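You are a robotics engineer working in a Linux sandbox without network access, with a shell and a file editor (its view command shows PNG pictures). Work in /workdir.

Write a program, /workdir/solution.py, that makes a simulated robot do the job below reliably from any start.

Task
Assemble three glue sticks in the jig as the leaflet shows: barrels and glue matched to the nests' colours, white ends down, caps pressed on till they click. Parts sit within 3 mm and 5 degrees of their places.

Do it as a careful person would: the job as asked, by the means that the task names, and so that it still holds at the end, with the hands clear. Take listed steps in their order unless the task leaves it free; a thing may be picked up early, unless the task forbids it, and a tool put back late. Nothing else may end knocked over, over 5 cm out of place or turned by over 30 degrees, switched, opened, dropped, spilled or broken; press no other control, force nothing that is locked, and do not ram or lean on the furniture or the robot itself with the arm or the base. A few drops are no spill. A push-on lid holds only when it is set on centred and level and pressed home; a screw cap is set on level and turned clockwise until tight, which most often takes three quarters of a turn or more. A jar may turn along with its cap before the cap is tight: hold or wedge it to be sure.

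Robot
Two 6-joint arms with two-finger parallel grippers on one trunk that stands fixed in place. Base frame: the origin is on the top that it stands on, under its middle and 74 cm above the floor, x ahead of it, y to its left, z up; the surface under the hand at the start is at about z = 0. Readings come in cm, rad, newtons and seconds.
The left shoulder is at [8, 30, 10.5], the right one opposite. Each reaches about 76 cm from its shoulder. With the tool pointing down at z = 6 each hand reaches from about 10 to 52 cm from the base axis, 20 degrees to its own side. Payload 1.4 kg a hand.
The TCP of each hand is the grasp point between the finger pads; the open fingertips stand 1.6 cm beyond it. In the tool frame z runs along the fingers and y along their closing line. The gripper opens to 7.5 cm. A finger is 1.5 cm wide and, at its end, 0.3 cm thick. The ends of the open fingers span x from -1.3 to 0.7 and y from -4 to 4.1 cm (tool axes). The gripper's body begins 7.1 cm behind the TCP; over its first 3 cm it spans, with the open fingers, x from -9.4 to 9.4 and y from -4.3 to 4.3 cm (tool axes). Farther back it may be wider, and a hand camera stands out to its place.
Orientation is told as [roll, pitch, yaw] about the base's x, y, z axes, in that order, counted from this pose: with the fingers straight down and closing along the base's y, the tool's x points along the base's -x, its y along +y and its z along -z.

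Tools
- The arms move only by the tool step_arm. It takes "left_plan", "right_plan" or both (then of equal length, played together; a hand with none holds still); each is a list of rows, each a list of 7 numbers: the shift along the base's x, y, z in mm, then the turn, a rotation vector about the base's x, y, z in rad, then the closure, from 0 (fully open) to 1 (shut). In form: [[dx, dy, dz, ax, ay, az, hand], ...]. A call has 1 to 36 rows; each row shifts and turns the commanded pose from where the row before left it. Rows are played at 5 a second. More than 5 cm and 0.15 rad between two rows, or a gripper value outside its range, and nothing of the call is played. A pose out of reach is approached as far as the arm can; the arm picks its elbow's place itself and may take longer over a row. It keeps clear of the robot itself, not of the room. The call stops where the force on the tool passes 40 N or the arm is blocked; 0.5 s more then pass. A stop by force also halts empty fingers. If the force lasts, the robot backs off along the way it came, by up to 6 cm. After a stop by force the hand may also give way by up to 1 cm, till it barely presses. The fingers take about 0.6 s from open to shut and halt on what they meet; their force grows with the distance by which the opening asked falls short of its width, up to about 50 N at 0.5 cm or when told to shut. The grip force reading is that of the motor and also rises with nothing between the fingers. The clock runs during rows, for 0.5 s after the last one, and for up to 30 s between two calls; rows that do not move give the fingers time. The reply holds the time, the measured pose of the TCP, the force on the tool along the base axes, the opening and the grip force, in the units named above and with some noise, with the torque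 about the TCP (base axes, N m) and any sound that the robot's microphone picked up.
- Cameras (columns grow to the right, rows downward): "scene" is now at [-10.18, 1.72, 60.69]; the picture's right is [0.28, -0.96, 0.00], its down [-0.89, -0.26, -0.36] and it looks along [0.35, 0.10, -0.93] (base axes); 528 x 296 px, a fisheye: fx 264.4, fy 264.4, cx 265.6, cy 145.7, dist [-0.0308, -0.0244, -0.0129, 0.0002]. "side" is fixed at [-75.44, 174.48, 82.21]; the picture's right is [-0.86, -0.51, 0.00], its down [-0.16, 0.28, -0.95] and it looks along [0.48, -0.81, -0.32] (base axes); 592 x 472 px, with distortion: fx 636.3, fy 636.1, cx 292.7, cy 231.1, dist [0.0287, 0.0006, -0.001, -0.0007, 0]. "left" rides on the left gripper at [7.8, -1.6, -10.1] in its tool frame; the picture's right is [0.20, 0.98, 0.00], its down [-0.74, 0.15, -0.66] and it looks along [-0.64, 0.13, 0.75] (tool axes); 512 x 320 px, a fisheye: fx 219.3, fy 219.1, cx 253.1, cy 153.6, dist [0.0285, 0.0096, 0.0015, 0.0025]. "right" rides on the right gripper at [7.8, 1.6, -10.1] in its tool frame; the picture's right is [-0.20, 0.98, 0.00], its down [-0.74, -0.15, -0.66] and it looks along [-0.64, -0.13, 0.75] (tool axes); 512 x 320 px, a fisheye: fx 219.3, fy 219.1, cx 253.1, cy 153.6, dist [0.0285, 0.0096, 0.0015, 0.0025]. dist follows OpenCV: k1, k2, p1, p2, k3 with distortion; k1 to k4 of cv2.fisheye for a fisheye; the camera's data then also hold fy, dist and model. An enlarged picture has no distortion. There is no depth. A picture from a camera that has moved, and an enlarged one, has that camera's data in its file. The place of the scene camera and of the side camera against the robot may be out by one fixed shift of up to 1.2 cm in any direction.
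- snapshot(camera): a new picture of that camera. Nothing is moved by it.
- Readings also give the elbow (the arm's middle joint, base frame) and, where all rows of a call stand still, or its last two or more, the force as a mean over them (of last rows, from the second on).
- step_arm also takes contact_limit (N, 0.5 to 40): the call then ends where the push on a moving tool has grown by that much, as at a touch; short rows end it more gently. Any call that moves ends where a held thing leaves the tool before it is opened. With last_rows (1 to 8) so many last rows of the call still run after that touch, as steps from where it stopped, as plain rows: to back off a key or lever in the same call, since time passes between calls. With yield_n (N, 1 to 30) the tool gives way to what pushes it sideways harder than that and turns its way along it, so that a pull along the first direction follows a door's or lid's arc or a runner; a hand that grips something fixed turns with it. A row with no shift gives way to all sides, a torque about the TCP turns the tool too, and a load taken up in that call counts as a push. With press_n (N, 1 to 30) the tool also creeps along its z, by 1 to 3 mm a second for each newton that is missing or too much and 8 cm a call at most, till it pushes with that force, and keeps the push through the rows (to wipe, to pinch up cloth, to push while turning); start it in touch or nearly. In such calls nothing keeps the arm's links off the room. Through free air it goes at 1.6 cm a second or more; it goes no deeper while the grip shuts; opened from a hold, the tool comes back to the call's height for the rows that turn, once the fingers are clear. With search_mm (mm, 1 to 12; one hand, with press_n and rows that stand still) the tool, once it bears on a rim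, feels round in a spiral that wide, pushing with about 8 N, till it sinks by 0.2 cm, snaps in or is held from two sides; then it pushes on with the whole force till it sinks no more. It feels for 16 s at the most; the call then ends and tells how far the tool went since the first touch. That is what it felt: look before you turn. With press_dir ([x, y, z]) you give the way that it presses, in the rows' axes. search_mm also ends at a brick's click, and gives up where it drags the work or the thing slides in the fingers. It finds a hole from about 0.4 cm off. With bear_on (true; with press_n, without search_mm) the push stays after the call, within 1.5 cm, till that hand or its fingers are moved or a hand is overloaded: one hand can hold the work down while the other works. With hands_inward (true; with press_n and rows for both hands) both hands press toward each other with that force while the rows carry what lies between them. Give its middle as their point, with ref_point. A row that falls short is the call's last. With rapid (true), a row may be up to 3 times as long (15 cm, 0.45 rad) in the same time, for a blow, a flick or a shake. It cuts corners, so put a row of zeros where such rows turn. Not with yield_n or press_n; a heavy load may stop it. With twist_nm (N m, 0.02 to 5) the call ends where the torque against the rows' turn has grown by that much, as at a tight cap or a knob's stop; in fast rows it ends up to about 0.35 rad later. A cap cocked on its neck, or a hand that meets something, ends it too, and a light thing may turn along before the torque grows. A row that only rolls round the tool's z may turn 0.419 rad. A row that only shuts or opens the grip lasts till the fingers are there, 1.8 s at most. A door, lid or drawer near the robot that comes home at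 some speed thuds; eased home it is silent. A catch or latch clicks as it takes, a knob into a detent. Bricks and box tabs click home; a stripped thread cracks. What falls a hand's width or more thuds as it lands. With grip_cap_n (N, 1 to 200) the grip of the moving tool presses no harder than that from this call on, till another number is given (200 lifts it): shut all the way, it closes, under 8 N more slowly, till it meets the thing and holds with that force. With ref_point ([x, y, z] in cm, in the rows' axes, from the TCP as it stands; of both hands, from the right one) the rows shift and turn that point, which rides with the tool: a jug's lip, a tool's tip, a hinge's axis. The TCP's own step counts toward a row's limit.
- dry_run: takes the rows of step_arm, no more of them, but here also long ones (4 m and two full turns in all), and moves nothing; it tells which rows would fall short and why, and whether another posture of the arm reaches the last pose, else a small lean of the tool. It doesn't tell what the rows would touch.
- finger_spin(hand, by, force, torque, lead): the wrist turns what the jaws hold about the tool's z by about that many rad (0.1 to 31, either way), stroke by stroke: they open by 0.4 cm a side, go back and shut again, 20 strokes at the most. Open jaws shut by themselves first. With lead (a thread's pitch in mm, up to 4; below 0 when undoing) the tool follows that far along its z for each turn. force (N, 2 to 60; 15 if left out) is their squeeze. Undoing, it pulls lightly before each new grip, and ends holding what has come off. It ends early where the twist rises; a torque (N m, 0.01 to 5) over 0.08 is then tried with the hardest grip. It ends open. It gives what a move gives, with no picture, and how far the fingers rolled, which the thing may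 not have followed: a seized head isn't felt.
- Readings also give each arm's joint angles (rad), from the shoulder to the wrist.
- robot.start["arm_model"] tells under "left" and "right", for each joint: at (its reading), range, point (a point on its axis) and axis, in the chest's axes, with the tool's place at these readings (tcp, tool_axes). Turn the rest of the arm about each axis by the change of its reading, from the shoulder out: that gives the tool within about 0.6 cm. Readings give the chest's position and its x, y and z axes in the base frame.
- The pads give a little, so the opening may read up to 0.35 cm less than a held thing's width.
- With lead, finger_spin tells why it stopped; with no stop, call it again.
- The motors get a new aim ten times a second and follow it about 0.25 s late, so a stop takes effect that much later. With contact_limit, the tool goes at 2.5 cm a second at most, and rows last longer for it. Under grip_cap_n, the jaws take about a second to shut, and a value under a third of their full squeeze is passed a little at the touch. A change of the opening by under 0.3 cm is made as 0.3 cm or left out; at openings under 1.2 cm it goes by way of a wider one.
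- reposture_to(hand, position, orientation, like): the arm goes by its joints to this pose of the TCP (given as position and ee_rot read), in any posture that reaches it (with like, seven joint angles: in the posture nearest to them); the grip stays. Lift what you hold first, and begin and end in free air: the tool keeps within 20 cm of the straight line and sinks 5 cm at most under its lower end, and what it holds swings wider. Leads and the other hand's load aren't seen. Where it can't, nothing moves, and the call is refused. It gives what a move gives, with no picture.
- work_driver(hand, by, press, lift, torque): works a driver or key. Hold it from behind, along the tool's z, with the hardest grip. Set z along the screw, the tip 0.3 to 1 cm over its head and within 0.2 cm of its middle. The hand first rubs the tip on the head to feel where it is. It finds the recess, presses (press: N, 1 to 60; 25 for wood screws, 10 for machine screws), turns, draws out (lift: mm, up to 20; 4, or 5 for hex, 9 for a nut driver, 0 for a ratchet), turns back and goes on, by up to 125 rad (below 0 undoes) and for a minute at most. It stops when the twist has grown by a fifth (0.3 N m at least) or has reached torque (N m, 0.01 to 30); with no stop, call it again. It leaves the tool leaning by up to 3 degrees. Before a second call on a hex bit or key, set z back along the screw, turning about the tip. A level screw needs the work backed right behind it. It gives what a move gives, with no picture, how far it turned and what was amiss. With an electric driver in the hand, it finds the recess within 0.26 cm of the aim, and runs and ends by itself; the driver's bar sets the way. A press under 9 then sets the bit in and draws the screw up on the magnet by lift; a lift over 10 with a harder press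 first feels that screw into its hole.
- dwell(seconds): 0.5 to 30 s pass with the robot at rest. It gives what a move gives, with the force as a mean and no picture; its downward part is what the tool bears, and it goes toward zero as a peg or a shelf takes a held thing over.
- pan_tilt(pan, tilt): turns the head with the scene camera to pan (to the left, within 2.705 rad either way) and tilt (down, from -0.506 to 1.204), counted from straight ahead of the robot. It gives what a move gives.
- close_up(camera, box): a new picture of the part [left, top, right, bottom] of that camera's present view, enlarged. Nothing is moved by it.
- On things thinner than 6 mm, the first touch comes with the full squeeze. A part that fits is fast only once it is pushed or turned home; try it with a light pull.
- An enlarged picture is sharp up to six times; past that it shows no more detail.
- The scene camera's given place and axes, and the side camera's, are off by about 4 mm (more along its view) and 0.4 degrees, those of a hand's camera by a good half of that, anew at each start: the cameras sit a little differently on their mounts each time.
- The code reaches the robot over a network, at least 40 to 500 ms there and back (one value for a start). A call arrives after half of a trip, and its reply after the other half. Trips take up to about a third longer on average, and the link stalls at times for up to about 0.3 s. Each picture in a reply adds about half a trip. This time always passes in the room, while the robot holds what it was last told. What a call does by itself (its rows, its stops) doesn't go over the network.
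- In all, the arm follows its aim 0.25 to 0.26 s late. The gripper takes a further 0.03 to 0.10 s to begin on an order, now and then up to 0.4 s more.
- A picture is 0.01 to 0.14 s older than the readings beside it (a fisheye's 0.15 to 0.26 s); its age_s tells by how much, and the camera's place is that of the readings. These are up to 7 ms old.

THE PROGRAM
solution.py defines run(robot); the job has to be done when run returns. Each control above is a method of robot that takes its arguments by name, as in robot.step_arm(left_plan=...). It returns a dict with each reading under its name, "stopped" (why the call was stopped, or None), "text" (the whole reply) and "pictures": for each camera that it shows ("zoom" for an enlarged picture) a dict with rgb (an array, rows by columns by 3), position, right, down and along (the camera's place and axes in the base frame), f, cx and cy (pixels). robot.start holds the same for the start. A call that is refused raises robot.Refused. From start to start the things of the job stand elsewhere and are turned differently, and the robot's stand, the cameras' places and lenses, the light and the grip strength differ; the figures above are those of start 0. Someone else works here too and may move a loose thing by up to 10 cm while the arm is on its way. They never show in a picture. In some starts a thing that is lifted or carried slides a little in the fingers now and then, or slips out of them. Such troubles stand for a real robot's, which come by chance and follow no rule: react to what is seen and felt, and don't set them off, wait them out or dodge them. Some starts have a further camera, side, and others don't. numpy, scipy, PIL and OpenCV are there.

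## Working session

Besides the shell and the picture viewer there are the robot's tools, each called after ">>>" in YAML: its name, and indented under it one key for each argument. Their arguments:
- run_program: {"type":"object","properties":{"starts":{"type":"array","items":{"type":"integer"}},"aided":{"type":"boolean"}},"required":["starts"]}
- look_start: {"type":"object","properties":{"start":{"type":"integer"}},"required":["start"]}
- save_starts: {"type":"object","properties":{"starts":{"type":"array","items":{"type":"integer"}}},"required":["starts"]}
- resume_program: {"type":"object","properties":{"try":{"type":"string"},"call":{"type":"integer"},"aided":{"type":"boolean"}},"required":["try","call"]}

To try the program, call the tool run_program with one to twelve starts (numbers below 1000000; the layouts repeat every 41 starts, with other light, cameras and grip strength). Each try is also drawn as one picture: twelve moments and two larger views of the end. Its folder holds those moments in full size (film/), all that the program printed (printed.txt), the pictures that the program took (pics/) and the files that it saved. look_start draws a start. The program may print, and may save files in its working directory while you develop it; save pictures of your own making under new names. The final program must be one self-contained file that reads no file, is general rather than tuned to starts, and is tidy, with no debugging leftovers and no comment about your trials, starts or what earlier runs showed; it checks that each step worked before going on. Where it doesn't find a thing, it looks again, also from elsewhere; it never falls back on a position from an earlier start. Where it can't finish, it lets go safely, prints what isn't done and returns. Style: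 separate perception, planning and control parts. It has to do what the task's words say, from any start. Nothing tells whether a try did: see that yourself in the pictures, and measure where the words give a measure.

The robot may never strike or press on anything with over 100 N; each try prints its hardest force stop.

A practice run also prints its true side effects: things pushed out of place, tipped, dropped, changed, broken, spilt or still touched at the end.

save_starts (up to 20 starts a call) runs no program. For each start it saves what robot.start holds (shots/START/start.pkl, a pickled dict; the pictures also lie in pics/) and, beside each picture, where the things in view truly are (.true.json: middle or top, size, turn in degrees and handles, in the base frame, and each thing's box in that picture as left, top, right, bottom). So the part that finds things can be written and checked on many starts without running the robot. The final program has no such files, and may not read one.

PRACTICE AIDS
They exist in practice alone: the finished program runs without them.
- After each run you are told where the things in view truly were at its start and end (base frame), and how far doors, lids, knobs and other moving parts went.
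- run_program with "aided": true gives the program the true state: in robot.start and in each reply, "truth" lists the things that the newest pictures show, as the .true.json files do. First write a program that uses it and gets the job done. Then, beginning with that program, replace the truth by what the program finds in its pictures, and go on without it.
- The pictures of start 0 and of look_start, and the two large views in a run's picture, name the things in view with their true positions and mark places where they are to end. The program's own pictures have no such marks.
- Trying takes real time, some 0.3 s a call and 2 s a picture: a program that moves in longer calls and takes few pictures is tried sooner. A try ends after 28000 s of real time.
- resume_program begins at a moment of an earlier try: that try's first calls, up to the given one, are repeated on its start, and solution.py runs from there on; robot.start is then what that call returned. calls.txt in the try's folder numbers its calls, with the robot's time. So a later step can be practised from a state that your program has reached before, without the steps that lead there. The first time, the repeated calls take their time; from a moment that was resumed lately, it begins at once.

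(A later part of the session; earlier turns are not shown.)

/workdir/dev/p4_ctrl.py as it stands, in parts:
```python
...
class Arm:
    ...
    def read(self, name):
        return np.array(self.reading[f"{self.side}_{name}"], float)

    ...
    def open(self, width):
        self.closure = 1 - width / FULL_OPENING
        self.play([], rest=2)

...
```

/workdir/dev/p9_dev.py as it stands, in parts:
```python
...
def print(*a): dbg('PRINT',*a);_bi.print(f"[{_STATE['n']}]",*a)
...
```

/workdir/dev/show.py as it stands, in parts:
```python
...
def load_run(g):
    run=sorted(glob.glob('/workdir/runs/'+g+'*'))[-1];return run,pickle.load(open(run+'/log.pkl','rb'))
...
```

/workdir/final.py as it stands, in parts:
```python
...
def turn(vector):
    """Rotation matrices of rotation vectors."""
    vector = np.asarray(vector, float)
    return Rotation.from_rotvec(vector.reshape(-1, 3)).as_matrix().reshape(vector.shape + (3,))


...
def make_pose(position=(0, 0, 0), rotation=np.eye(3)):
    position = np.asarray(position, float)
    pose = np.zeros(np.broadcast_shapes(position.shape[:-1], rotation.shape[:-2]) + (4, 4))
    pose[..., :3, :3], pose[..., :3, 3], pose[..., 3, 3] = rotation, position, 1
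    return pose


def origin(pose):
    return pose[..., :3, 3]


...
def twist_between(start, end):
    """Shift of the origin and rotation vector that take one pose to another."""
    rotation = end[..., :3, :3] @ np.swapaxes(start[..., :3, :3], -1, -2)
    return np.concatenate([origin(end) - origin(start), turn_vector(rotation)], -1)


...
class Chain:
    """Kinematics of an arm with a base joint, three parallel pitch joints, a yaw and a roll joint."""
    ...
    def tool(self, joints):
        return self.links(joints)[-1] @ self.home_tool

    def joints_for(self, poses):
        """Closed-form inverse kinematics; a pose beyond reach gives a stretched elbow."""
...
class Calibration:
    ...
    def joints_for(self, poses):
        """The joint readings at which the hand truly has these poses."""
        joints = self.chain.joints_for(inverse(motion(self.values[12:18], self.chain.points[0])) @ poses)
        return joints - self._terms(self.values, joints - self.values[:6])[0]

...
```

View /workdir/view/m.png

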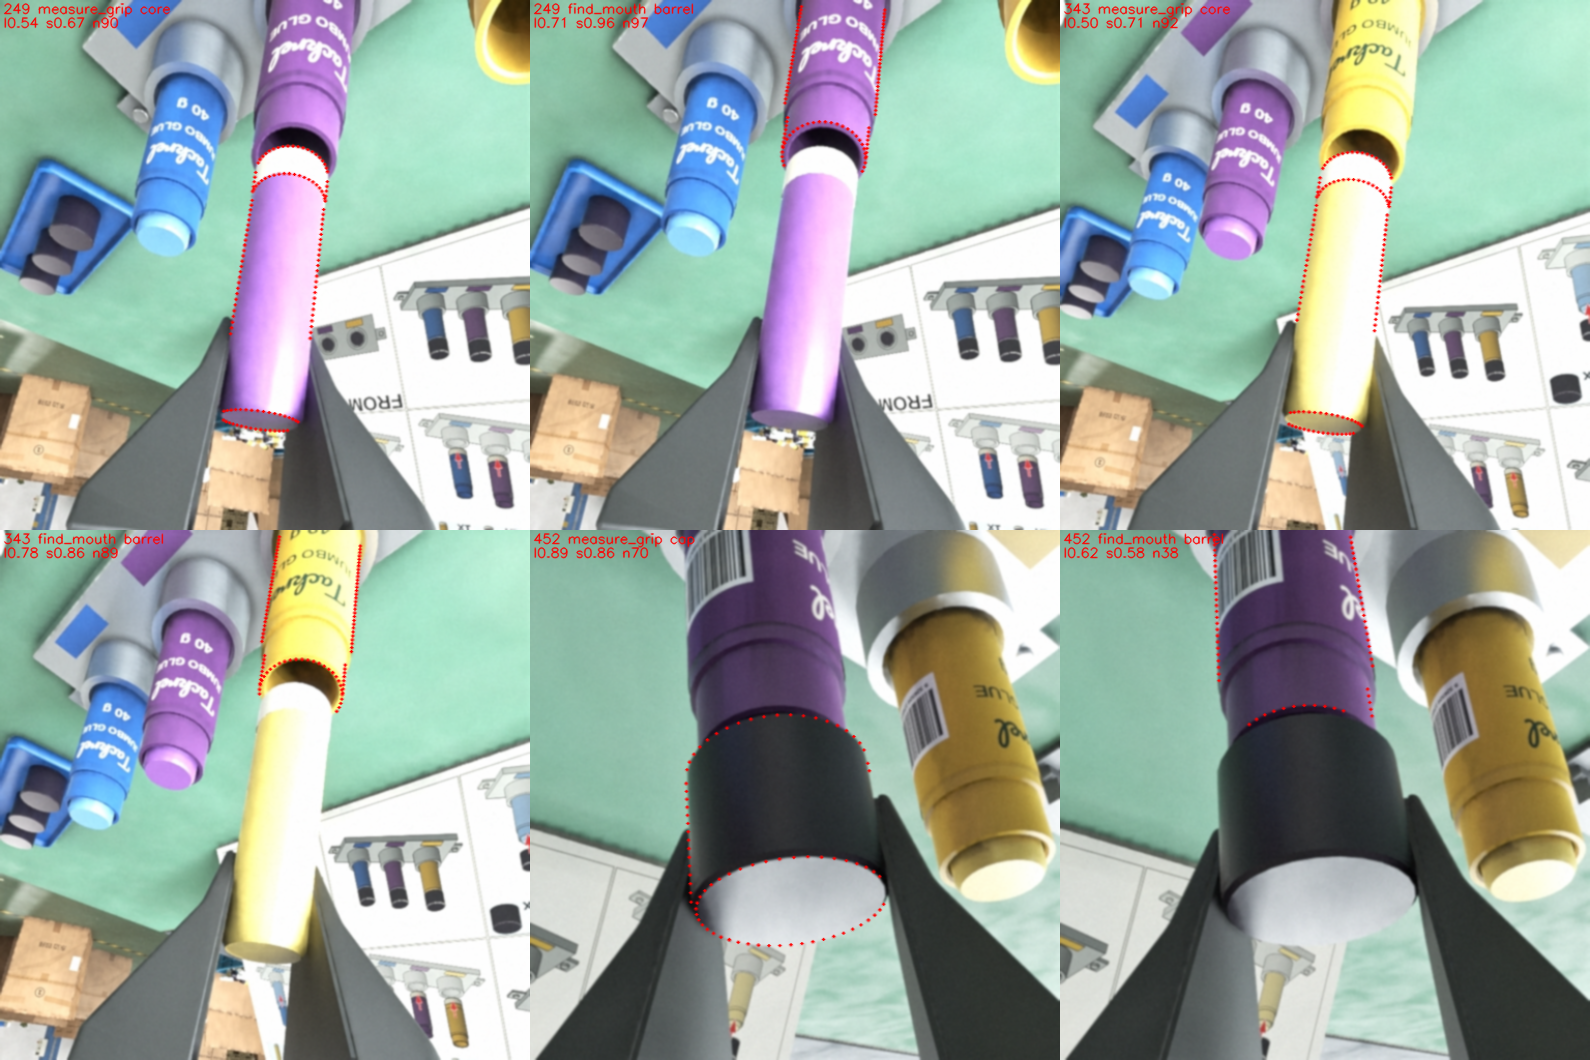

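```bash
cd /workdir; cat > dev/calls.py <<'E'
exec(open('/workdir/dev/show.py').read().split("if __name__")[0])
run,L=load_run(sys.argv[1]);a,b=int(sys.argv[2]),int(sys.argv[3])
for n,name,kw,r,pics in L['calls']:
    if a<=n<=b and name=='step_arm':
        s='left' if 'left_plan' in kw else 'right';rows=np.array(kw[s+'_plan'])
        ex=[l for l in r['text'].split('\n') if not l.startswith(('clock','left_','right_','chest','head pan')) and 'joints allow' not in l and l.strip()]
        print(n,s[0],len(rows),rows[:,:3].sum(0).round(1),(rows[:,3:6].sum(0)*57.3).round(1),'pos',np.array(r[s+'_position']),'rot',(np.array(r[s+'_ee_rot'])*57.3).round(1),'F',np.array(r[s+'_force']),'w',r[s+'_grip_width'],' '.join(ex)[:60])
    elif a<=n<=b: print(n,name)
E
python3 dev/calls.py 013_start17 391 421; echo; python3 dev/calls.py 013_start17 530 558; echo; python3 dev/calls.py 013_start17 250 262; grep -E "press|lower|heard|stopped|Setback|raised|is_home" runs/013_start0/out.txt | cut -c1-200
```

```text
391 r 1 [ 0.2 -0.1 -4.4] [ 0.7 -0.3 -0. ] pos [28.16 -7.96 14.38] rot [  1.8 -21.6  38.6] F [1.5 3.1 1.4] w 3.48 
392 r 1 [-0.   0.2 -4.4] [ 0.2 -0.  -0. ] pos [28.07 -7.88 13.94] rot [  1.8 -22.   38.8] F [2.6 1.1 2.1] w 3.48 
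393 r 1 [ 0.9 -0.5 -4.4] [-0.   0.3 -0. ] pos [28.19 -7.92 13.56] rot [  1.8 -21.9  38.6] F [0.6 2.2 1.8] w 3.48 
394 r 1 [-0.2 -0.1 -4.4] [-0.   0.2 -0. ] pos [28.13 -7.88 13.16] rot [  2.1 -21.9  38.5] F [-0.9 -2.  -2. ] w 3.48 
395 r 2 [ 0.5 -0.3 -7.4] [-0.2 -0.1  0. ] pos [28.24 -7.89 12.61] rot [  2.2 -22.   38.4] F [-0.6  0.2  0.1] w 3.48 
396 r 1 [-0.6 -0.2 -1.9] [-0.3  0.   0. ] pos [28.21 -7.88 12.53] rot [  2.  -22.1  38.5] F [1.2 0.7 1.1] w 3.48 
397 r 3 [-0.3 -0.3 -4.5] [-0.3  0.2  0. ] pos [28.3  -7.88 12.51] rot [  2.1 -22.5  38.4] F [-0.1  1.5  3.5] w 3.48 
398 r 3 [-1.2 -0.3 -4.5] [-0.6  0.4  0. ] pos [28.3  -7.74 12.5 ] rot [  1.9 -22.7  38.6] F [0.2 0.  7.5] w 3.48 
399 r 3 [-1.2 -1.7 -4.5] [-0.5  0.7 -0. ] pos [28.33 -7.73 12.47] rot [  1.9 -22.7  38.6] F [0.  0.3 8.5] w 3.48 
400 r 3 [-1.5 -1.8 -4.5] [-0.5  0.7 -0. ] pos [28.35 -7.82 12.44] rot [  2.  -23.   38.5] F [-0.8 -1.3 10.9] w 3.48 
401 r 3 [-1.7 -0.9 -4.5] [-0.8  0.9 -0. ] pos [28.31 -7.75 12.38] rot [  2.1 -22.9  38.6] F [-1.5 -1.5 11.5] w 3.48 
402 r 3 [-1.3 -1.6 -4.5] [-0.8  0.8  0. ] pos [28.35 -7.69 12.34] rot [  1.9 -22.4  38.7] F [-2.5 -3.2 12.3] w 3.48 
403 r 3 [-1.7 -2.2 -4.5] [-0.4  0.5 -0. ] pos [28.36 -7.71 12.3 ] rot [  1.9 -22.8  38.7] F [-1.4 -1.6 17.2] w 3.48 
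404 r 3 [-1.8 -2.  -4.5] [-0.6  0.8 -0. ] pos [28.39 -7.72 12.28] rot [  1.9 -22.9  38.6] F [-1.7 -2.4 17.1] w 3.48 
405 r 3 [-2.1 -1.9 -4.5] [-0.7  0.9 -0. ] pos [28.42 -7.75 12.24] rot [  1.9 -22.8  38.6] F [-1.8 -2.1 20.2] w 3.48 
406 r 3 [-2.4 -1.6 -4.5] [-0.6  0.8 -0. ] pos [28.4  -7.78 12.  ] rot [  1.9 -22.4  38.6] F [-2.3 -2.5 22. ] w 3.48 heard: snap
407 r 3 [-2.2 -1.3 -4.5] [-0.4  0.5 -0. ] pos [28.37 -7.83 11.83] rot [  2.  -22.5  38.5] F [-2.6 -2.4 23.4] w 3.48 
408 r 3 [-1.9 -0.8 -4.5] [-0.5  0.5  0. ] pos [28.32 -7.68 11.81] rot [  1.9 -22.6  38.7] F [-3.6 -3.3 24.5] w 3.48 
409 r 3 [-1.4 -2.3 -4.5] [-0.5  0.6 -0. ] pos [28.38 -7.81 11.63] rot [  1.7 -22.3  38.6] F [-3.1 -3.7 24.7] w 3.48 
410 r 3 [-2.  -1.  -4.5] [-0.2  0.5 -0. ] pos [28.49 -7.75 11.57] rot [  1.8 -22.9  38.6] F [-3.6 -4.3 27.1] w 3.48 
411 r 1 [-3.1 -1.6  6. ] [-0.6  1.  -0. ] pos [28.66 -7.73 11.73] rot [  2.1 -22.6  38.4] F [-4.5 -5.2 23.6] w 3.48 
412 r 1 [-4.8 -1.8  6. ] [-0.6  0.5  0. ] pos [28.54 -7.65 11.77] rot [  1.9 -22.4  38.4] F [-0.6 -3.1 20.4] w 3.48 
413 r 1 [-3.6 -2.6  6. ] [-0.4  0.5 -0. ] pos [28.43 -7.7  11.85] rot [  1.8 -22.3  38.5] F [ 0.  -3.7 16.3] w 3.48 
414 r 1 [-2.5 -2.1  6. ] [-0.2  0.5 -0. ] pos [28.41 -7.73 12.12] rot [  1.7 -22.2  38.5] F [ 3.1 -0.4 16.6] w 3.48 
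415 r 1 [-2.3 -1.8  6. ] [-0.1  0.4 -0. ] pos [28.11 -8.01 12.12] rot [  1.6 -21.3  38.7] F [ 1.5  0.4 13.3] w 3.48 
416 r 1 [0.7 1.  6. ] [ 0.5 -0.2 -0. ] pos [27.99 -8.09 12.14] rot [  1.6 -20.6  38.6] F [0.5 0.3 8.9] w 3.48 
417 r 1 [1.9 1.8 6. ] [ 1.  -0.7 -0. ] pos [27.94 -8.13 12.19] rot [  1.6 -20.3  38.8] F [1.8 0.1 7.5] w 3.48 
418 r 1 [2.4 2.2 6. ] [ 1.2 -1.  -0. ] pos [27.9  -8.22 12.24] rot [  1.6 -20.1  38.8] F [2.8 2.6 5.2] w 3.48 
419 r 1 [2.8 3.1 6. ] [ 1.3 -1.1 -0. ] pos [27.9  -8.22 12.26] rot [  1.7 -20.1  38.7] F [3.4 0.8 2.4] w 3.48 
420 r 2 [0. 0. 0.] [0. 0. 0.] pos [25.63 -9.96 11.58] rot [  2.2 -13.   38.9] F [ 0.  -0.6  0.3] w 5.37 
421 r 3 [-0.7 -0.7 44.5] [-0.1  0.1 -0. ] pos [ 25.19 -10.35  15.68] rot [  2.4 -11.8  38.6] F [-0.6 -0.3 -1.3] w 5.37 

530 r 1 [-0.3  0.5 -4.4] [ 0.1 -0.  -0. ] pos [28.36  6.98 13.91] rot [  1.3 -26.9  58.7] F [-0.5  0.9  2.8] w 3.42 
531 r 1 [-0.8 -0.4 -4.4] [-0.1  0.   0. ] pos [28.27  6.88 13.18] rot [  1.4 -26.5  58.7] F [0.3 0.8 0.6] w 3.42 
532 r 1 [ 0.2  0.7 -4.4] [ 0.2 -0.3  0. ] pos [28.32  7.01 12.76] rot [  1.4 -26.8  58.7] F [0.3 1.7 0.3] w 3.42 
533 r 2 [-0.2 -0.5 -8. ] [-0.1 -0.2  0. ] pos [28.37  7.09 12.72] rot [  1.3 -27.9  58.7] F [ 1.1 -0.5  3.8] w 3.42 
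534 r 2 [-0.7 -1.3 -7.6] [-0.9  0.5  0. ] pos [28.24  7.18 12.63] rot [  1.2 -28.1  59. ] F [-1.6 -3.7  2.7] w 3.42 
535 r 2 [ 0.6 -2.2 -6.7] [-1.   0.6 -0. ] pos [28.44  7.24 12.91] rot [  1.4 -28.8  58.7] F [0.5 0.4 0.2] w 3.42 stopped in row 2 (right hand): the force on the tool changed
536 r 3 [-1.4 -2.8 -4.5] [-1.7  0.9  0. ] pos [28.29  7.   12.7 ] rot [  1.4 -27.5  58.7] F [-0.9 -2.6 -0.1] w 3.42 
537 r 3 [ 0.1 -0.4 -4.5] [-0.7  0.2  0. ] pos [28.34  7.04 12.68] rot [  1.3 -27.5  58.8] F [-0.7 -1.7  1.3] w 3.42 
538 r 3 [-0.4 -0.8 -4.5] [-0.6  0.3  0. ] pos [28.37  7.13 12.65] rot [  1.3 -27.4  58.8] F [-1.2 -0.9  4.2] w 3.42 
539 r 3 [-0.7 -1.7 -4.5] [-0.5  0.2  0. ] pos [28.36  7.13 12.63] rot [  1.1 -27.7  58.9] F [-0.3  0.2  5.7] w 3.42 
540 r 3 [-0.6 -1.7 -4.5] [-0.6  0.5 -0. ] pos [28.39  7.07 12.6 ] rot [  1.2 -27.5  58.8] F [-0.9 -0.8  6.1] w 3.42 
541 r 3 [-0.9 -1.1 -4.5] [-0.6  0.4  0. ] pos [28.37  7.11 12.58] rot [  1.2 -27.6  58.8] F [-1.  -0.9  8.1] w 3.42 
542 r 3 [-0.7 -1.5 -4.5] [-0.7  0.4  0. ] pos [28.39  7.09 12.55] rot [  1.2 -27.9  58.8] F [-1.1 -1.9  9.1] w 3.42 
543 r 3 [-0.9 -1.3 -4.5] [-0.9  0.6  0. ] pos [28.43  7.12 12.52] rot [  1.4 -27.7  58.8] F [-1.8 -2.1  9.2] w 3.42 
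544 r 3 [-1.3 -1.6 -4.5] [-0.8  0.3  0. ] pos [28.38  7.15 12.5 ] rot [  1.3 -27.6  58.9] F [-1.4 -3.5 10.9] w 3.42 
545 r 3 [-0.8 -1.9 -4.5] [-0.7  0.3  0. ] pos [28.4   7.14 12.47] rot [  1.3 -27.7  58.9] F [-0.9 -2.1 12.9] w 3.42 
546 r 3 [-1.  -1.8 -4.5] [-0.8  0.4  0. ] pos [28.36  7.18 12.45] rot [  1.2 -27.6  59. ] F [-1.2 -1.8 15. ] w 3.42 
547 r 3 [-0.6 -2.2 -4.5] [-0.7  0.4  0. ] pos [28.41  7.14 12.42] rot [  1.1 -27.5  59. ] F [-0.9 -1.5 16.1] w 3.42 
548 r 3 [-1.1 -1.8 -4.5] [-0.5  0.4 -0. ] pos [28.5   7.14 12.3 ] rot [  1.1 -27.5  58.9] F [-1.1 -2.  16.9] w 3.42 heard: snap
549 r 3 [-2.  -1.8 -4.5] [-0.5  0.4 -0. ] pos [28.47  7.15 12.27] rot [  1.1 -27.9  59. ] F [-1.4 -1.8 17.8] w 3.42 
550 r 1 [-1.7 -1.9  6. ] [-0.8  0.6 -0. ] pos [28.44  7.11 12.29] rot [  1.3 -27.3  58.9] F [-3.3 -4.6 14.5] w 3.42 
551 r 1 [-1.4 -1.5  6. ] [-0.5  0.2  0. ] pos [28.43  7.14 12.34] rot [  1.2 -26.9  59. ] F [-1.4 -1.9 12.1] w 3.42 
552 r 1 [-1.3 -1.8  6. ] [-0.1  0.1 -0. ] pos [28.33  7.13 12.36] rot [  1.2 -26.7  59. ] F [-0.4 -1.4  8.3] w 3.42 
553 r 1 [-0.3 -1.7  6. ] [ 0.1 -0.1 -0. ] pos [28.41  7.   12.36] rot [  1.2 -26.5  58.9] F [-0.9 -2.7  6.5] w 3.42 
554 r 1 [-1.1 -0.4  6. ] [ 0.3 -0.1  0. ] pos [28.25  6.85 12.4 ] rot [  1.2 -25.8  59. ] F [-0.8 -0.6  4.7] w 3.42 
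555 r 1 [0.5 1.1 6. ] [ 0.9 -0.5 -0. ] pos [28.23  6.94 12.49] rot [  1.1 -26.1  59. ] F [3.6 3.4 6. ] w 3.42 
556 r 1 [0.7 0.2 6. ] [ 0.7 -0.3 -0. ] pos [28.21  6.81 12.52] rot [  1.3 -25.6  59. ] F [0.1 0.4 1.4] w 3.42 
557 r 2 [0. 0. 0.] [0. 0. 0.] pos [26.85  4.66 11.07] rot [  1.2 -19.2  59. ] F [-1.6 -2.   0. ] w 5.4 
558 r 3 [-0.3 -0.6 44.3] [-0.1  0.1 -0. ] pos [26.61  4.02 14.93] rot [  1.3 -17.6  59. ] F [-1.4 -2.2 -1.6] w 5.4 

250 l 1 [-0.7  0.1 -4.5] [-0.2 -0.4  0. ] pos [27.39 -0.45 19.69] rot [ -5.9 -33.7 -44.3] F [ 1.3 -0.7  0.7] w 2.31 
251 l 1 [-0.4  0.6 -4.5] [-0.2 -0.4  0. ] pos [27.37 -0.4  19.21] rot [ -5.9 -34.3 -44.3] F [ 1.4 -1.4  0.9] w 2.31 
252 l 1 [-0.2  0.  -4.5] [0.2 0.  0. ] pos [27.34 -0.44 19.18] rot [ -5.7 -34.9 -44.4] F [0.6 0.9 1.5] w 2.31 
253 l 1 [ 0.1  0.4 -4.5] [ 0.5  0.6 -0. ] pos [27.38 -0.46 19.18] rot [ -5.9 -35.  -44.3] F [-0.7 -0.2  2.9] w 2.31 
254 l 1 [-0.3  0.6 -4.6] [ 0.7  0.5 -0. ] pos [27.44 -0.52 19.12] rot [ -5.7 -34.9 -44.3] F [0.  0.5 2.9] w 2.31 
255 l 1 [-0.8  1.2 -4.5] [ 0.5  0.6 -0. ] pos [27.64 -0.82 18.98] rot [ -6.  -35.8 -44.2] F [ 0.3 -0.4  3.9] w 2.31 
256 l 2 [-2.8  4.2 -4.6] [ 1.3  1.  -0. ] pos [27.69 -0.72 18.89] rot [ -6.1 -35.5 -44. ] F [ 2.1 -3.   5.7] w 2.31 
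257 l 2 [-3.3  3.2 -4.6] [1.2 0.8 0. ] pos [27.58 -0.85 18.83] rot [ -6.  -35.3 -44.1] F [1.3 0.7 4.2] w 2.31 
258 l 2 [-2.2  4.5 -4.6] [ 1.   0.7 -0. ] pos [27.69 -0.88 18.76] rot [ -6.1 -35.8 -43.9] F [ 0.3 -0.1  4.7] w 2.31 
259 l 2 [-3.3  4.8 -4.6] [ 1.4  1.  -0. ] pos [27.65 -0.89 18.75] rot [ -6.  -35.8 -44. ] F [ 0.9 -2.   7.2] w 2.31 
260 l 2 [-2.9  4.9 -4.6] [ 1.3  1.1 -0. ] pos [27.7  -0.81 18.7 ] rot [ -6.1 -35.6 -43.9] F [ 0.5 -1.5  8. ] w 2.31 
261 l 2 [-3.4  4.1 -4.6] [ 1.3  0.9 -0. ] pos [27.77 -0.72 18.61] rot [ -6.  -35.5 -43.7] F [ 3.3 -3.4  9.5] w 2.31 
262 l 2 [-0.1  0.2 19.8] [ 0.  0. -0.] pos [26.85  0.26 18.9 ] rot [ -5.1 -31.2 -44.4] F [-1.1  2.5  3.2] w 2.31 
[  64   114] lower short 1.00 off [ 0.25 -0.4   1.  ] F [-3.   4.7  8.2]
[  98   148]    >> step_arm stopped in row 1 (left hand): the force on the tool changed by as much as was asked; the commanded pose now lies on the row's line, as far along as the tool got
[  98   148] lower short 1.04 off [ 0.   -0.02  1.04] F [0.9 0.1 0.2]
[ 118   167] lower short 0.10 off [ 0.01 -0.06  0.1 ] F [0.2 0.3 1.1]
[ 123   175]   ok is_home barrel blue like 0.82 sup 0.70 n 86 d [-0.18  0.03  0.11] 1.3deg centre [27.74 -7.42  6.51] tilt 1.3 true [28.0, -7.5, 6.4] 0
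[ 161   223] lower short -0.03 off [ 0.07 -0.   -0.03] F [ 1.1 -3.2  0.6]
[ 166   230]   ok is_home barrel purple like 0.81 sup 0.70 n 86 d [-0.19  0.02  0.07] 1.5deg centre [27.74  0.1   6.47] tilt 1.5 true [28.0, 0.0, 6.4] 0
[ 208   281]    >> step_arm stopped in row 1 (left hand): the force on the tool changed by as much as was asked; the commanded pose now lies on the row's line, as far along as the tool got
[ 208   281] lower short 1.07 off [-0.01 -0.    1.07] F [-0.1  0.5  0.7]
[ 232   303] lower short -0.01 off [-0.03  0.01 -0.01] F [-0.3  0.3  0.8]
[ 237   311]   ok is_home barrel yellow like 0.89 sup 0.80 n 97 d [-0.19 -0.    0.11] 1.4deg centre [27.71  7.57  6.51] tilt 1.4 true [28.0, 7.5, 6.4] 0
[ 276   360] lower short 0.03 off [0.   0.01 0.03] F [-0.1 -1.2  0.3]
[ 281   367]   ok is_home core blue like 0.47 sup 0.58 n 30 d [-0.04  0.05 -0.24] 0.9deg centre [27.84 -7.34  7.76] tilt 0.9 true [28.0, -7.5, 7.8] 0
[ 320   418] lower short -0.04 off [ 0.03 -0.06 -0.04] F [0.3 0.  0.8]
[ 325   425]   NO is_home core purple like 0.54 sup 0.48 n 25 d [-0.03  0.02 -0.2 ] 0.5deg centre [27.76  0.15  7.8 ] tilt 0.5 true [28.0, 0.0, 7.8] 0
[ 363   476] lower short 0.02 off [ 0.01 -0.04  0.02] F [ 1.6 -0.8  0.2]
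[ 368   483]   ok is_home core yellow like 0.47 sup 0.65 n 34 d [-0.03 -0.01 -0.19] 0.4deg centre [27.73  7.6   7.81] tilt 0.4 true [28.0, 7.5, 7.8] 0
[ 406   530] lower short 0.09 off [0.01 0.07 0.09] F [ 0.3  0.1 -0.8]
[ 422   551]    >> step_arm heard: snap
[ 427   556] press False off [-0.3  -0.29 -0.17] F [-0.9  2.   3.6]
[ 432   563]   ok is_home cap None like 0.81 sup 0.73 n 62 d [ 0.09 -0.06  0.01] 1.2deg centre [27.92 -7.5  11.35] tilt 1.2 true [28.0, -7.6, 11.5] 0
[ 465   605] lower short 0.13 off [0.06 0.07 0.13] F [0.1 0.1 3.1]
[ 476   620]    >> step_arm heard: snap
[ 488   632] press False off [-0.11 -0.35 -0.05] F [1.7 3.5 3. ]
[ 493   640]   ok is_home cap None like 0.72 sup 0.82 n 64 d [ 0.12 -0.03  0.01] 1.5deg centre [27.94  0.03 11.36] tilt 1.5 true [28.0, -0.1, 11.5] 0
[ 531   689]    >> step_arm stopped in row 2 (right hand): the force on the tool changed by as much as was asked; the commanded pose now lies on the row's line, as far along as the tool got
[ 531   689] lower short 0.31 off [-0.06 -0.15  0.31] F [-0.2 -1.   0.2]
[ 552   714] press False off [-0.1  -0.26  0.03] F [-0.1  1.4  2.6]
[ 557   722]   ok is_home cap None like 0.83 sup 0.79 n 66 d [ 0.15 -0.04  0.06] 1.3deg centre [27.96  7.54 11.41] tilt 1.3 true [28.0, 7.5, 11.6] 0
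```

```bash
cd /workdir; cat > /tmp/a.py <<'E'
exec(open('/workdir/dev/show.py').read().split("if __name__")[0])
X=[];Y=[]
for g in ('013_start17','013_start0'):
    run,L=load_run(g)
    for side in ('left','right'):
        ch=Chain(L['start'],side);q=np.array(L['start'][side+'_joint angles'])[ch.used];cmd=ch.tool(q);ok=True
        for n,name,kw,r,pics in L['calls']:
            if name!='step_arm' or side+'_plan' not in kw: continue
            for row in kw[side+'_plan']:
                row=np.array(row);cmd=make_pose(origin(cmd)+row[:3]/10,turn(row[3:6])@cmd[:3,:3])
            q=np.array(r[side+'_joint angles'])[ch.used]
            if r['stopped']: cmd=ch.tool(q);continue
            J=twist_between(ch.tool(q),ch.tool(q+1e-4*np.eye(6)))/1e-4*[.01,.01,.01,1,1,1]
            W=np.r_[r[side+'_force'],r[side+'_torque']];tau=-J@W;e=ch.joints_for(cmd)-q
            X.append(tau);Y.append(e)
            if g=='013_start17' and side=='right' and 395<n<423 or g=='013_start0' and side=='right' and 530<n<553: print(n,'W',W,'tau',tau,'e mrad',(e*1e3).round(0),'tau for Fz',-J@[0,0,W[2],0,0,0])
X=np.array(X);Y=np.array(Y)
for j in range(6):
    p=np.polyfit(X[:,j],Y[:,j],1);print(j,'K',1/p[0],'off',p[1],'res',np.std(Y[:,j]-np.polyval(p,X[:,j])),'range',np.abs(X[:,j]).max())
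E
python3 /tmp/a.py
```

```text
396 W [ 1.2   0.7   1.1  -0.02  0.04  0.  ] tau [ 0.11  0.25  0.62  0.34 -0.04  0.  ] e mrad [  2. -10.  14.  -2.  -1.  -5.] tau for Fz [ 0.    0.32  0.33  0.06  0.   -0.  ]
397 W [-0.1   1.5   3.5  -0.01  0.03  0.01] tau [-0.37  0.98  1.27  0.38  0.22 -0.06] e mrad [ 3. -2. 21. -6.  0. -3.] tau for Fz [-0.    1.03  1.06  0.18  0.01 -0.01]
398 W [ 0.2   0.    7.5  -0.08  0.05  0.03] tau [ 0.01  2.12  2.23  0.34 -0.01  0.03] e mrad [ 1.  6. 28. -4.  0. -3.] tau for Fz [-0.    2.21  2.28  0.39  0.02 -0.01]
399 W [ 0.    0.3   8.5  -0.06  0.07  0.03] tau [-0.1   2.41  2.55  0.41  0.07  0.  ] e mrad [-1. 13. 36. -2. -4. -5.] tau for Fz [-0.    2.51  2.59  0.45  0.02 -0.01]
400 W [-0.8  -1.3  10.9  -0.09  0.08  0.  ] tau [ 0.11  3.12  2.86  0.12 -0.03  0.01] e mrad [ 1. 25. 36.  6. -3. -4.] tau for Fz [ 0.    3.22  3.34  0.59  0.03 -0.02]
401 W [-1.5  -1.5  11.5  -0.09  0.11 -0.07] tau [ 0.07  3.29  2.85 -0.03  0.02 -0.08] e mrad [ 2. 36. 38. 12. -3. -2.] tau for Fz [ 0.    3.39  3.52  0.62  0.04 -0.02]
402 W [-2.5  -3.2  12.3  -0.08  0.07  0.  ] tau [ 0.16  3.6   2.64 -0.43 -0.06  0.03] e mrad [-2. 38. 52.  7. -3. -3.] tau for Fz [-0.    3.64  3.73  0.63  0.04 -0.02]
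403 W [-1.4  -1.6  17.2  -0.13  0.1  -0.02] tau [ 0.07  4.96  4.57  0.25 -0.01 -0.02] e mrad [-2. 46. 59. 10. -5. -5.] tau for Fz [ 0.    5.09  5.25  0.92  0.05 -0.02]
404 W [-1.7  -2.4  17.1  -0.14  0.07 -0.03] tau [ 0.19  4.96  4.36  0.07 -0.1   0.  ] e mrad [-4. 54. 66. 12. -8. -6.] tau for Fz [ 0.    5.05  5.22  0.91  0.05 -0.02]
405 W [-1.8  -2.1  20.2  -0.1   0.11 -0.02] tau [ 0.09  5.87  5.33  0.26  0.02 -0.03] e mrad [ -3.  62.  72.  15. -10.  -6.] tau for Fz [ 0.    5.97  6.15  1.06  0.06 -0.03]
406 W [-2.3  -2.5  22.   -0.14  0.11  0.01] tau [0.04 6.38 5.66 0.15 0.02 0.01] e mrad [ -3.  65.  79.  18. -10.  -6.] tau for Fz [ 0.    6.5   6.68  1.13  0.07 -0.03]
407 W [-2.6  -2.4  23.4  -0.18  0.07 -0.03] tau [-0.01  6.78  6.05  0.19  0.01 -0.02] e mrad [ -1.  71.  83.  19. -11.  -4.] tau for Fz [ 0.    6.91  7.11  1.21  0.07 -0.03]
408 W [-3.6  -3.3  24.5  -0.15  0.06  0.01] tau [-0.08  7.16  6.07 -0.04  0.05  0.01] e mrad [ -3.  77.  93.  17. -12.  -2.] tau for Fz [ 0.    7.24  7.44  1.27  0.07 -0.03]
409 W [-3.1  -3.7  24.7  -0.13  0.08 -0.02] tau [ 0.16  7.19  6.1  -0.05 -0.06  0.01] e mrad [ -3.  81. 100.  13. -17.  -3.] tau for Fz [ 0.    7.28  7.47  1.25  0.06 -0.03]
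410 W [-3.6  -4.3  27.1  -0.1   0.09  0.05] tau [ 0.12  7.96  6.74  0.   -0.01  0.06] e mrad [ -3.  91. 105.  21. -20.  -4.] tau for Fz [ 0.    8.04  8.29  1.47  0.07 -0.04]
411 W [-4.5  -5.2  23.6   0.02 -0.11 -0.1 ] tau [ 0.28  7.21  5.56 -0.3  -0.11 -0.05] e mrad [  5.  80.  98.  53. -17.   3.] tau for Fz [-0.    7.04  7.19  1.24  0.08 -0.03]
412 W [-0.6  -3.1  20.4   0.08 -0.1   0.05] tau [ 0.51  6.22  5.66  0.55 -0.23  0.11] e mrad [  6.  69.  88.  81. -19.   2.] tau for Fz [ 0.    6.06  6.18  1.04  0.06 -0.03]
413 W [ 0.   -3.7  16.3   0.14 -0.25  0.06] tau [ 0.77  5.14  4.57  0.49 -0.45  0.19] e mrad [  6.  61.  76. 111. -24.   4.] tau for Fz [ 0.    4.83  4.94  0.83  0.04 -0.02]
414 W [ 3.1  -0.4  16.6   0.16 -0.23  0.06] tau [ 0.72  5.15  5.77  1.57 -0.39  0.15] e mrad [  5.  50.  73. 129. -28.   1.] tau for Fz [ 0.    4.91  5.01  0.83  0.04 -0.02]
415 W [ 1.5   0.4  13.3   0.03 -0.28  0.02] tau [ 0.22  4.08  4.53  1.17 -0.25  0.09] e mrad [  3.  44.  61. 141. -31.   4.] tau for Fz [-0.    3.88  3.97  0.62  0.03 -0.02]
416 W [ 0.5   0.3   8.9   0.08 -0.34 -0.03] tau [ 0.07  2.87  3.07  0.83 -0.18  0.03] e mrad [ -0.  35.  49. 142. -34.   1.] tau for Fz [ 0.    2.58  2.64  0.39  0.02 -0.01]
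417 W [ 1.8   0.1   7.5   0.05 -0.3  -0.01] tau [ 0.38  2.4   2.8   0.9  -0.34  0.09] e mrad [ -1.  19.  41. 138. -35.   3.] tau for Fz [ 0.    2.17  2.21  0.32  0.02 -0.01]
418 W [ 2.8   2.6   5.2   0.08 -0.3  -0.04] tau [ 0.08  1.71  2.74  1.41 -0.16 -0.  ] e mrad [ -3.   3.  36. 128. -38.   1.] tau for Fz [ 0.    1.5   1.53  0.22  0.02 -0.01]
419 W [ 3.4   0.8   2.4   0.11 -0.31 -0.05] tau [ 0.62  0.94  1.74  1.12 -0.44  0.06] e mrad [ -1. -10.  26. 122. -38.   1.] tau for Fz [ 0.    0.69  0.7   0.1   0.01 -0.  ]
420 W [ 0.   -0.6   0.3   0.   -0.09  0.01] tau [ 0.11  0.15  0.04 -0.03 -0.13  0.05] e mrad [ -1. -13.  16.  15. -17.   1.] tau for Fz [ 0.    0.08  0.08  0.    0.   -0.  ]
421 W [-0.6  -0.3  -1.3  -0.01 -0.05  0.04] tau [-0.1  -0.27 -0.44 -0.14 -0.01  0.04] e mrad [  2. -10.  -0.   7. -12.  -1.] tau for Fz [ 0.   -0.33 -0.33 -0.01 -0.01  0.  ]
422 W [ 1.3   1.2  -0.1  -0.01  0.03 -0.05] tau [-0.27 -0.61 -0.34 -0.07  0.15 -0.03] e mrad [-17.  -6.  -2.  -4. -21.   1.] tau for Fz [-0.   -0.03 -0.04 -0.02  0.   -0.  ]
532 W [ 0.8   1.8   2.3  -0.07 -0.02  0.  ] tau [-0.07  0.88  1.11  0.58 -0.01  0.01] e mrad [  0.  -6.  17. -13.   3.   1.] tau for Fz [ 0.    1.    0.75  0.17  0.01 -0.  ]
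533 W [ 0.4   1.1   2.7  -0.06  0.09  0.01] tau [-0.09  1.03  1.03  0.38  0.09 -0.03] e mrad [ -0.   3.  20. -15.   4.   1.] tau for Fz [ 0.    1.17  0.89  0.21  0.01 -0.  ]
534 W [ 0.3   0.    5.4  -0.14  0.08 -0.01] tau [ 0.13  2.17  1.64  0.29 -0.02 -0.01] e mrad [ -2.  10.  20. -12.   1.  -0.] tau for Fz [ 0.    2.34  1.77  0.41  0.03 -0.01]
535 W [-0.6  -0.6   3.9  -0.12  0.07 -0.02] tau [-0.09  1.58  0.97 -0.03  0.05 -0.04] e mrad [-2. 18. 24. -8.  2. -1.] tau for Fz [ 0.    1.69  1.28  0.3   0.02 -0.01]
536 W [-0.3   0.3   6.   -0.16  0.05 -0.02] tau [-0.16  2.43  1.83  0.32  0.06 -0.03] e mrad [-0. 27. 24. -5.  1. -1.] tau for Fz [-0.    2.6   1.97  0.46  0.03 -0.01]
537 W [-1.5  -1.8   6.3  -0.2   0.04 -0.01] tau [-0.19  2.61  1.38 -0.25  0.05 -0.01] e mrad [ 1. 30. 32. -7.  3. -0.] tau for Fz [-0.    2.73  2.07  0.48  0.03 -0.01]
538 W [-2.8  -3.5   6.5  -0.14  0.04  0.01] tau [-0.36  2.82  1.06 -0.66  0.14 -0.02] e mrad [-1. 39. 34.  1.  2.  1.] tau for Fz [ 0.    2.82  2.14  0.51  0.03 -0.01]
539 W [-0.7  -0.3  11.3  -0.27  0.06 -0.03] tau [-0.18  4.67  3.34  0.48  0.06 -0.03] e mrad [ 0. 46. 35. 11.  3.  1.] tau for Fz [ 0.    4.91  3.73  0.89  0.06 -0.02]
540 W [-0.9   0.2  10.   -0.22  0.06  0.01] tau [-0.41  4.13  3.    0.48  0.16 -0.03] e mrad [-1. 47. 47.  9.  4.  1.] tau for Fz [ 0.    4.35  3.28  0.77  0.06 -0.01]
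541 W [-1.   -0.2  12.2  -0.23  0.12 -0.01] tau [-0.35  5.06  3.61  0.53  0.19 -0.07] e mrad [-2. 54. 47. 18.  5. -0.] tau for Fz [ 0.    5.3   4.02  0.95  0.07 -0.02]
542 W [-1.4  -2.7  13.   -0.21  0.09 -0.02] tau [ 0.05  5.51  3.41  0.09  0.03 -0.03] e mrad [-2. 64. 48. 28.  7. -1.] tau for Fz [ 0.    5.65  4.29  1.02  0.07 -0.02]
543 W [-0.9  -2.8  13.3  -0.21  0.09 -0.03] tau [ 0.28  5.64  3.53  0.13 -0.05 -0.02] e mrad [-3. 68. 54. 33.  8.  0.] tau for Fz [ 0.    5.78  4.37  1.03  0.07 -0.02]
544 W [-1.9  -3.4  13.8  -0.19  0.09 -0.01] tau [-0.01  5.9   3.5  -0.04  0.07 -0.03] e mrad [-4. 73. 63. 35.  9. -0.] tau for Fz [ 0.    6.    4.54  1.07  0.08 -0.02]
545 W [-0.8  -1.6  16.2  -0.25  0.08 -0.04] tau [ 0.07  6.83  4.69  0.58  0.01 -0.04] e mrad [-3. 78. 68. 39.  9. -0.] tau for Fz [ 0.    7.04  5.33  1.25  0.09 -0.02]
546 W [-1.4  -1.5  14.4  -0.12  0.01  0.02] tau [-0.25  6.2   4.17  0.51  0.13 -0.01] e mrad [-3. 73. 52. 68. 10. -3.] tau for Fz [ 0.    6.26  4.71  1.09  0.08 -0.02]
547 W [-0.9  -2.1  11.2   0.    0.03  0.05] tau [0.05 4.9  3.13 0.27 0.07 0.02] e mrad [-5. 62. 48. 77. 11. -2.] tau for Fz [ 0.    4.85  3.63  0.81  0.06 -0.02]
548 W [-1.5  -2.    7.6   0.03 -0.02  0.  ] tau [-0.16  3.38  1.96 -0.01  0.1  -0.02] e mrad [-5. 51. 45. 77. 10. -3.] tau for Fz [-0.    3.28  2.45  0.54  0.04 -0.01]
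549 W [-2.   -2.3   7.3   0.08 -0.03 -0.04] tau [-0.25  3.32  1.79 -0.11  0.14 -0.08] e mrad [-5. 36. 47. 72. 10. -1.] tau for Fz [ 0.    3.15  2.34  0.51  0.04 -0.01]
550 W [-0.4   1.5   5.6   0.05 -0.07 -0.04] tau [-0.44  2.46  2.11  0.73  0.16 -0.07] e mrad [-4. 26. 42. 70. 10. -3.] tau for Fz [-0.    2.41  1.8   0.39  0.03 -0.01]
551 W [ 0.4   1.3   4.9   0.09 -0.04  0.03] tau [-0.15  2.17  1.96  0.76  0.09  0.01] e mrad [-4. 20. 35. 72.  6. -2.] tau for Fz [ 0.    2.11  1.58  0.35  0.02 -0.01]
552 W [-0.1   1.4   2.6   0.13 -0.04  0.02] tau [-0.36  1.21  1.21  0.59  0.17 -0.03] e mrad [-3. 13. 26. 69.  5. -0.] tau for Fz [-0.    1.12  0.83  0.18  0.01 -0.  ]
0 K 1352.7248256469163 off 0.0003271901002931068 res 0.004531156308887123 range 1.58833457570848
1 K 90.29301970455823 off -0.0008667067842899965 res 0.013364961707066218 range 9.200649388102951
2 K 81.1258366978844 off 0.0006976881584365822 res 0.015379955453039005 range 7.008717854101043
3 K 59.800035760531514 off 0.005293199638974803 res 0.027584928225791096 range 2.6094930333861615
4 K 54.925223331631216 off -0.00025775614879780875 res 0.008050685001391791 range 0.6037290324597618
5 K 59.62359010730905 off 7.882806157697038e-05 res 0.004302002496329788 range 0.2945396832236389
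```

```bash
cd /workdir; ls; ls dev runs | head -100; wc -l dev/p*.py; cat dev/build.sh
```

```text
__pycache__
dev
final.py
pics
runs
shots
solution.py
start0
view
dev:
build.sh
calls.py
devlib.py
ds.py
e1.py
e2.py
e3.py
e4.py
e5.py
exp_base.py
jigfit.py
kin0.py
mont.py
p1_base.py
p2_see.py
p2b_survey.py
p3_plan.py
p4_ctrl.py
p5_task.py
p9_dev.py
show.py
sub.py
t_bar.py
t_jig.py
t_plan.py
t_prof.py
t_round.py
t_survey.py
vis0.py

runs:
002_start1
005_start0
006_start0
007_start0
007_start13
007_start17
008_start17
009_start17
010_start17
011_start17
012_start0
012_start1
012_start12
012_start19
012_start2
012_start29
012_start3
012_start33
012_start34
012_start39
012_start4
012_start5
013_start0
013_start17
  141 dev/p1_base.py
  378 dev/p2_see.py
  237 dev/p2b_survey.py
  352 dev/p3_plan.py
  161 dev/p4_ctrl.py
  332 dev/p5_task.py
   71 dev/p9_dev.py
 1672 total
#!/bin/bash
cd /workdir/dev
cat p1_base.py p2_see.py p2b_survey.py p3_plan.py p4_ctrl.py p5_task.py > ../final.py
if [ "$1" = final ]; then cp ../final.py ../solution.py; else cat ../final.py p9_dev.py > ../solution.py; fi
python3 -m py_compile ../solution.py && wc -l ../solution.py
```

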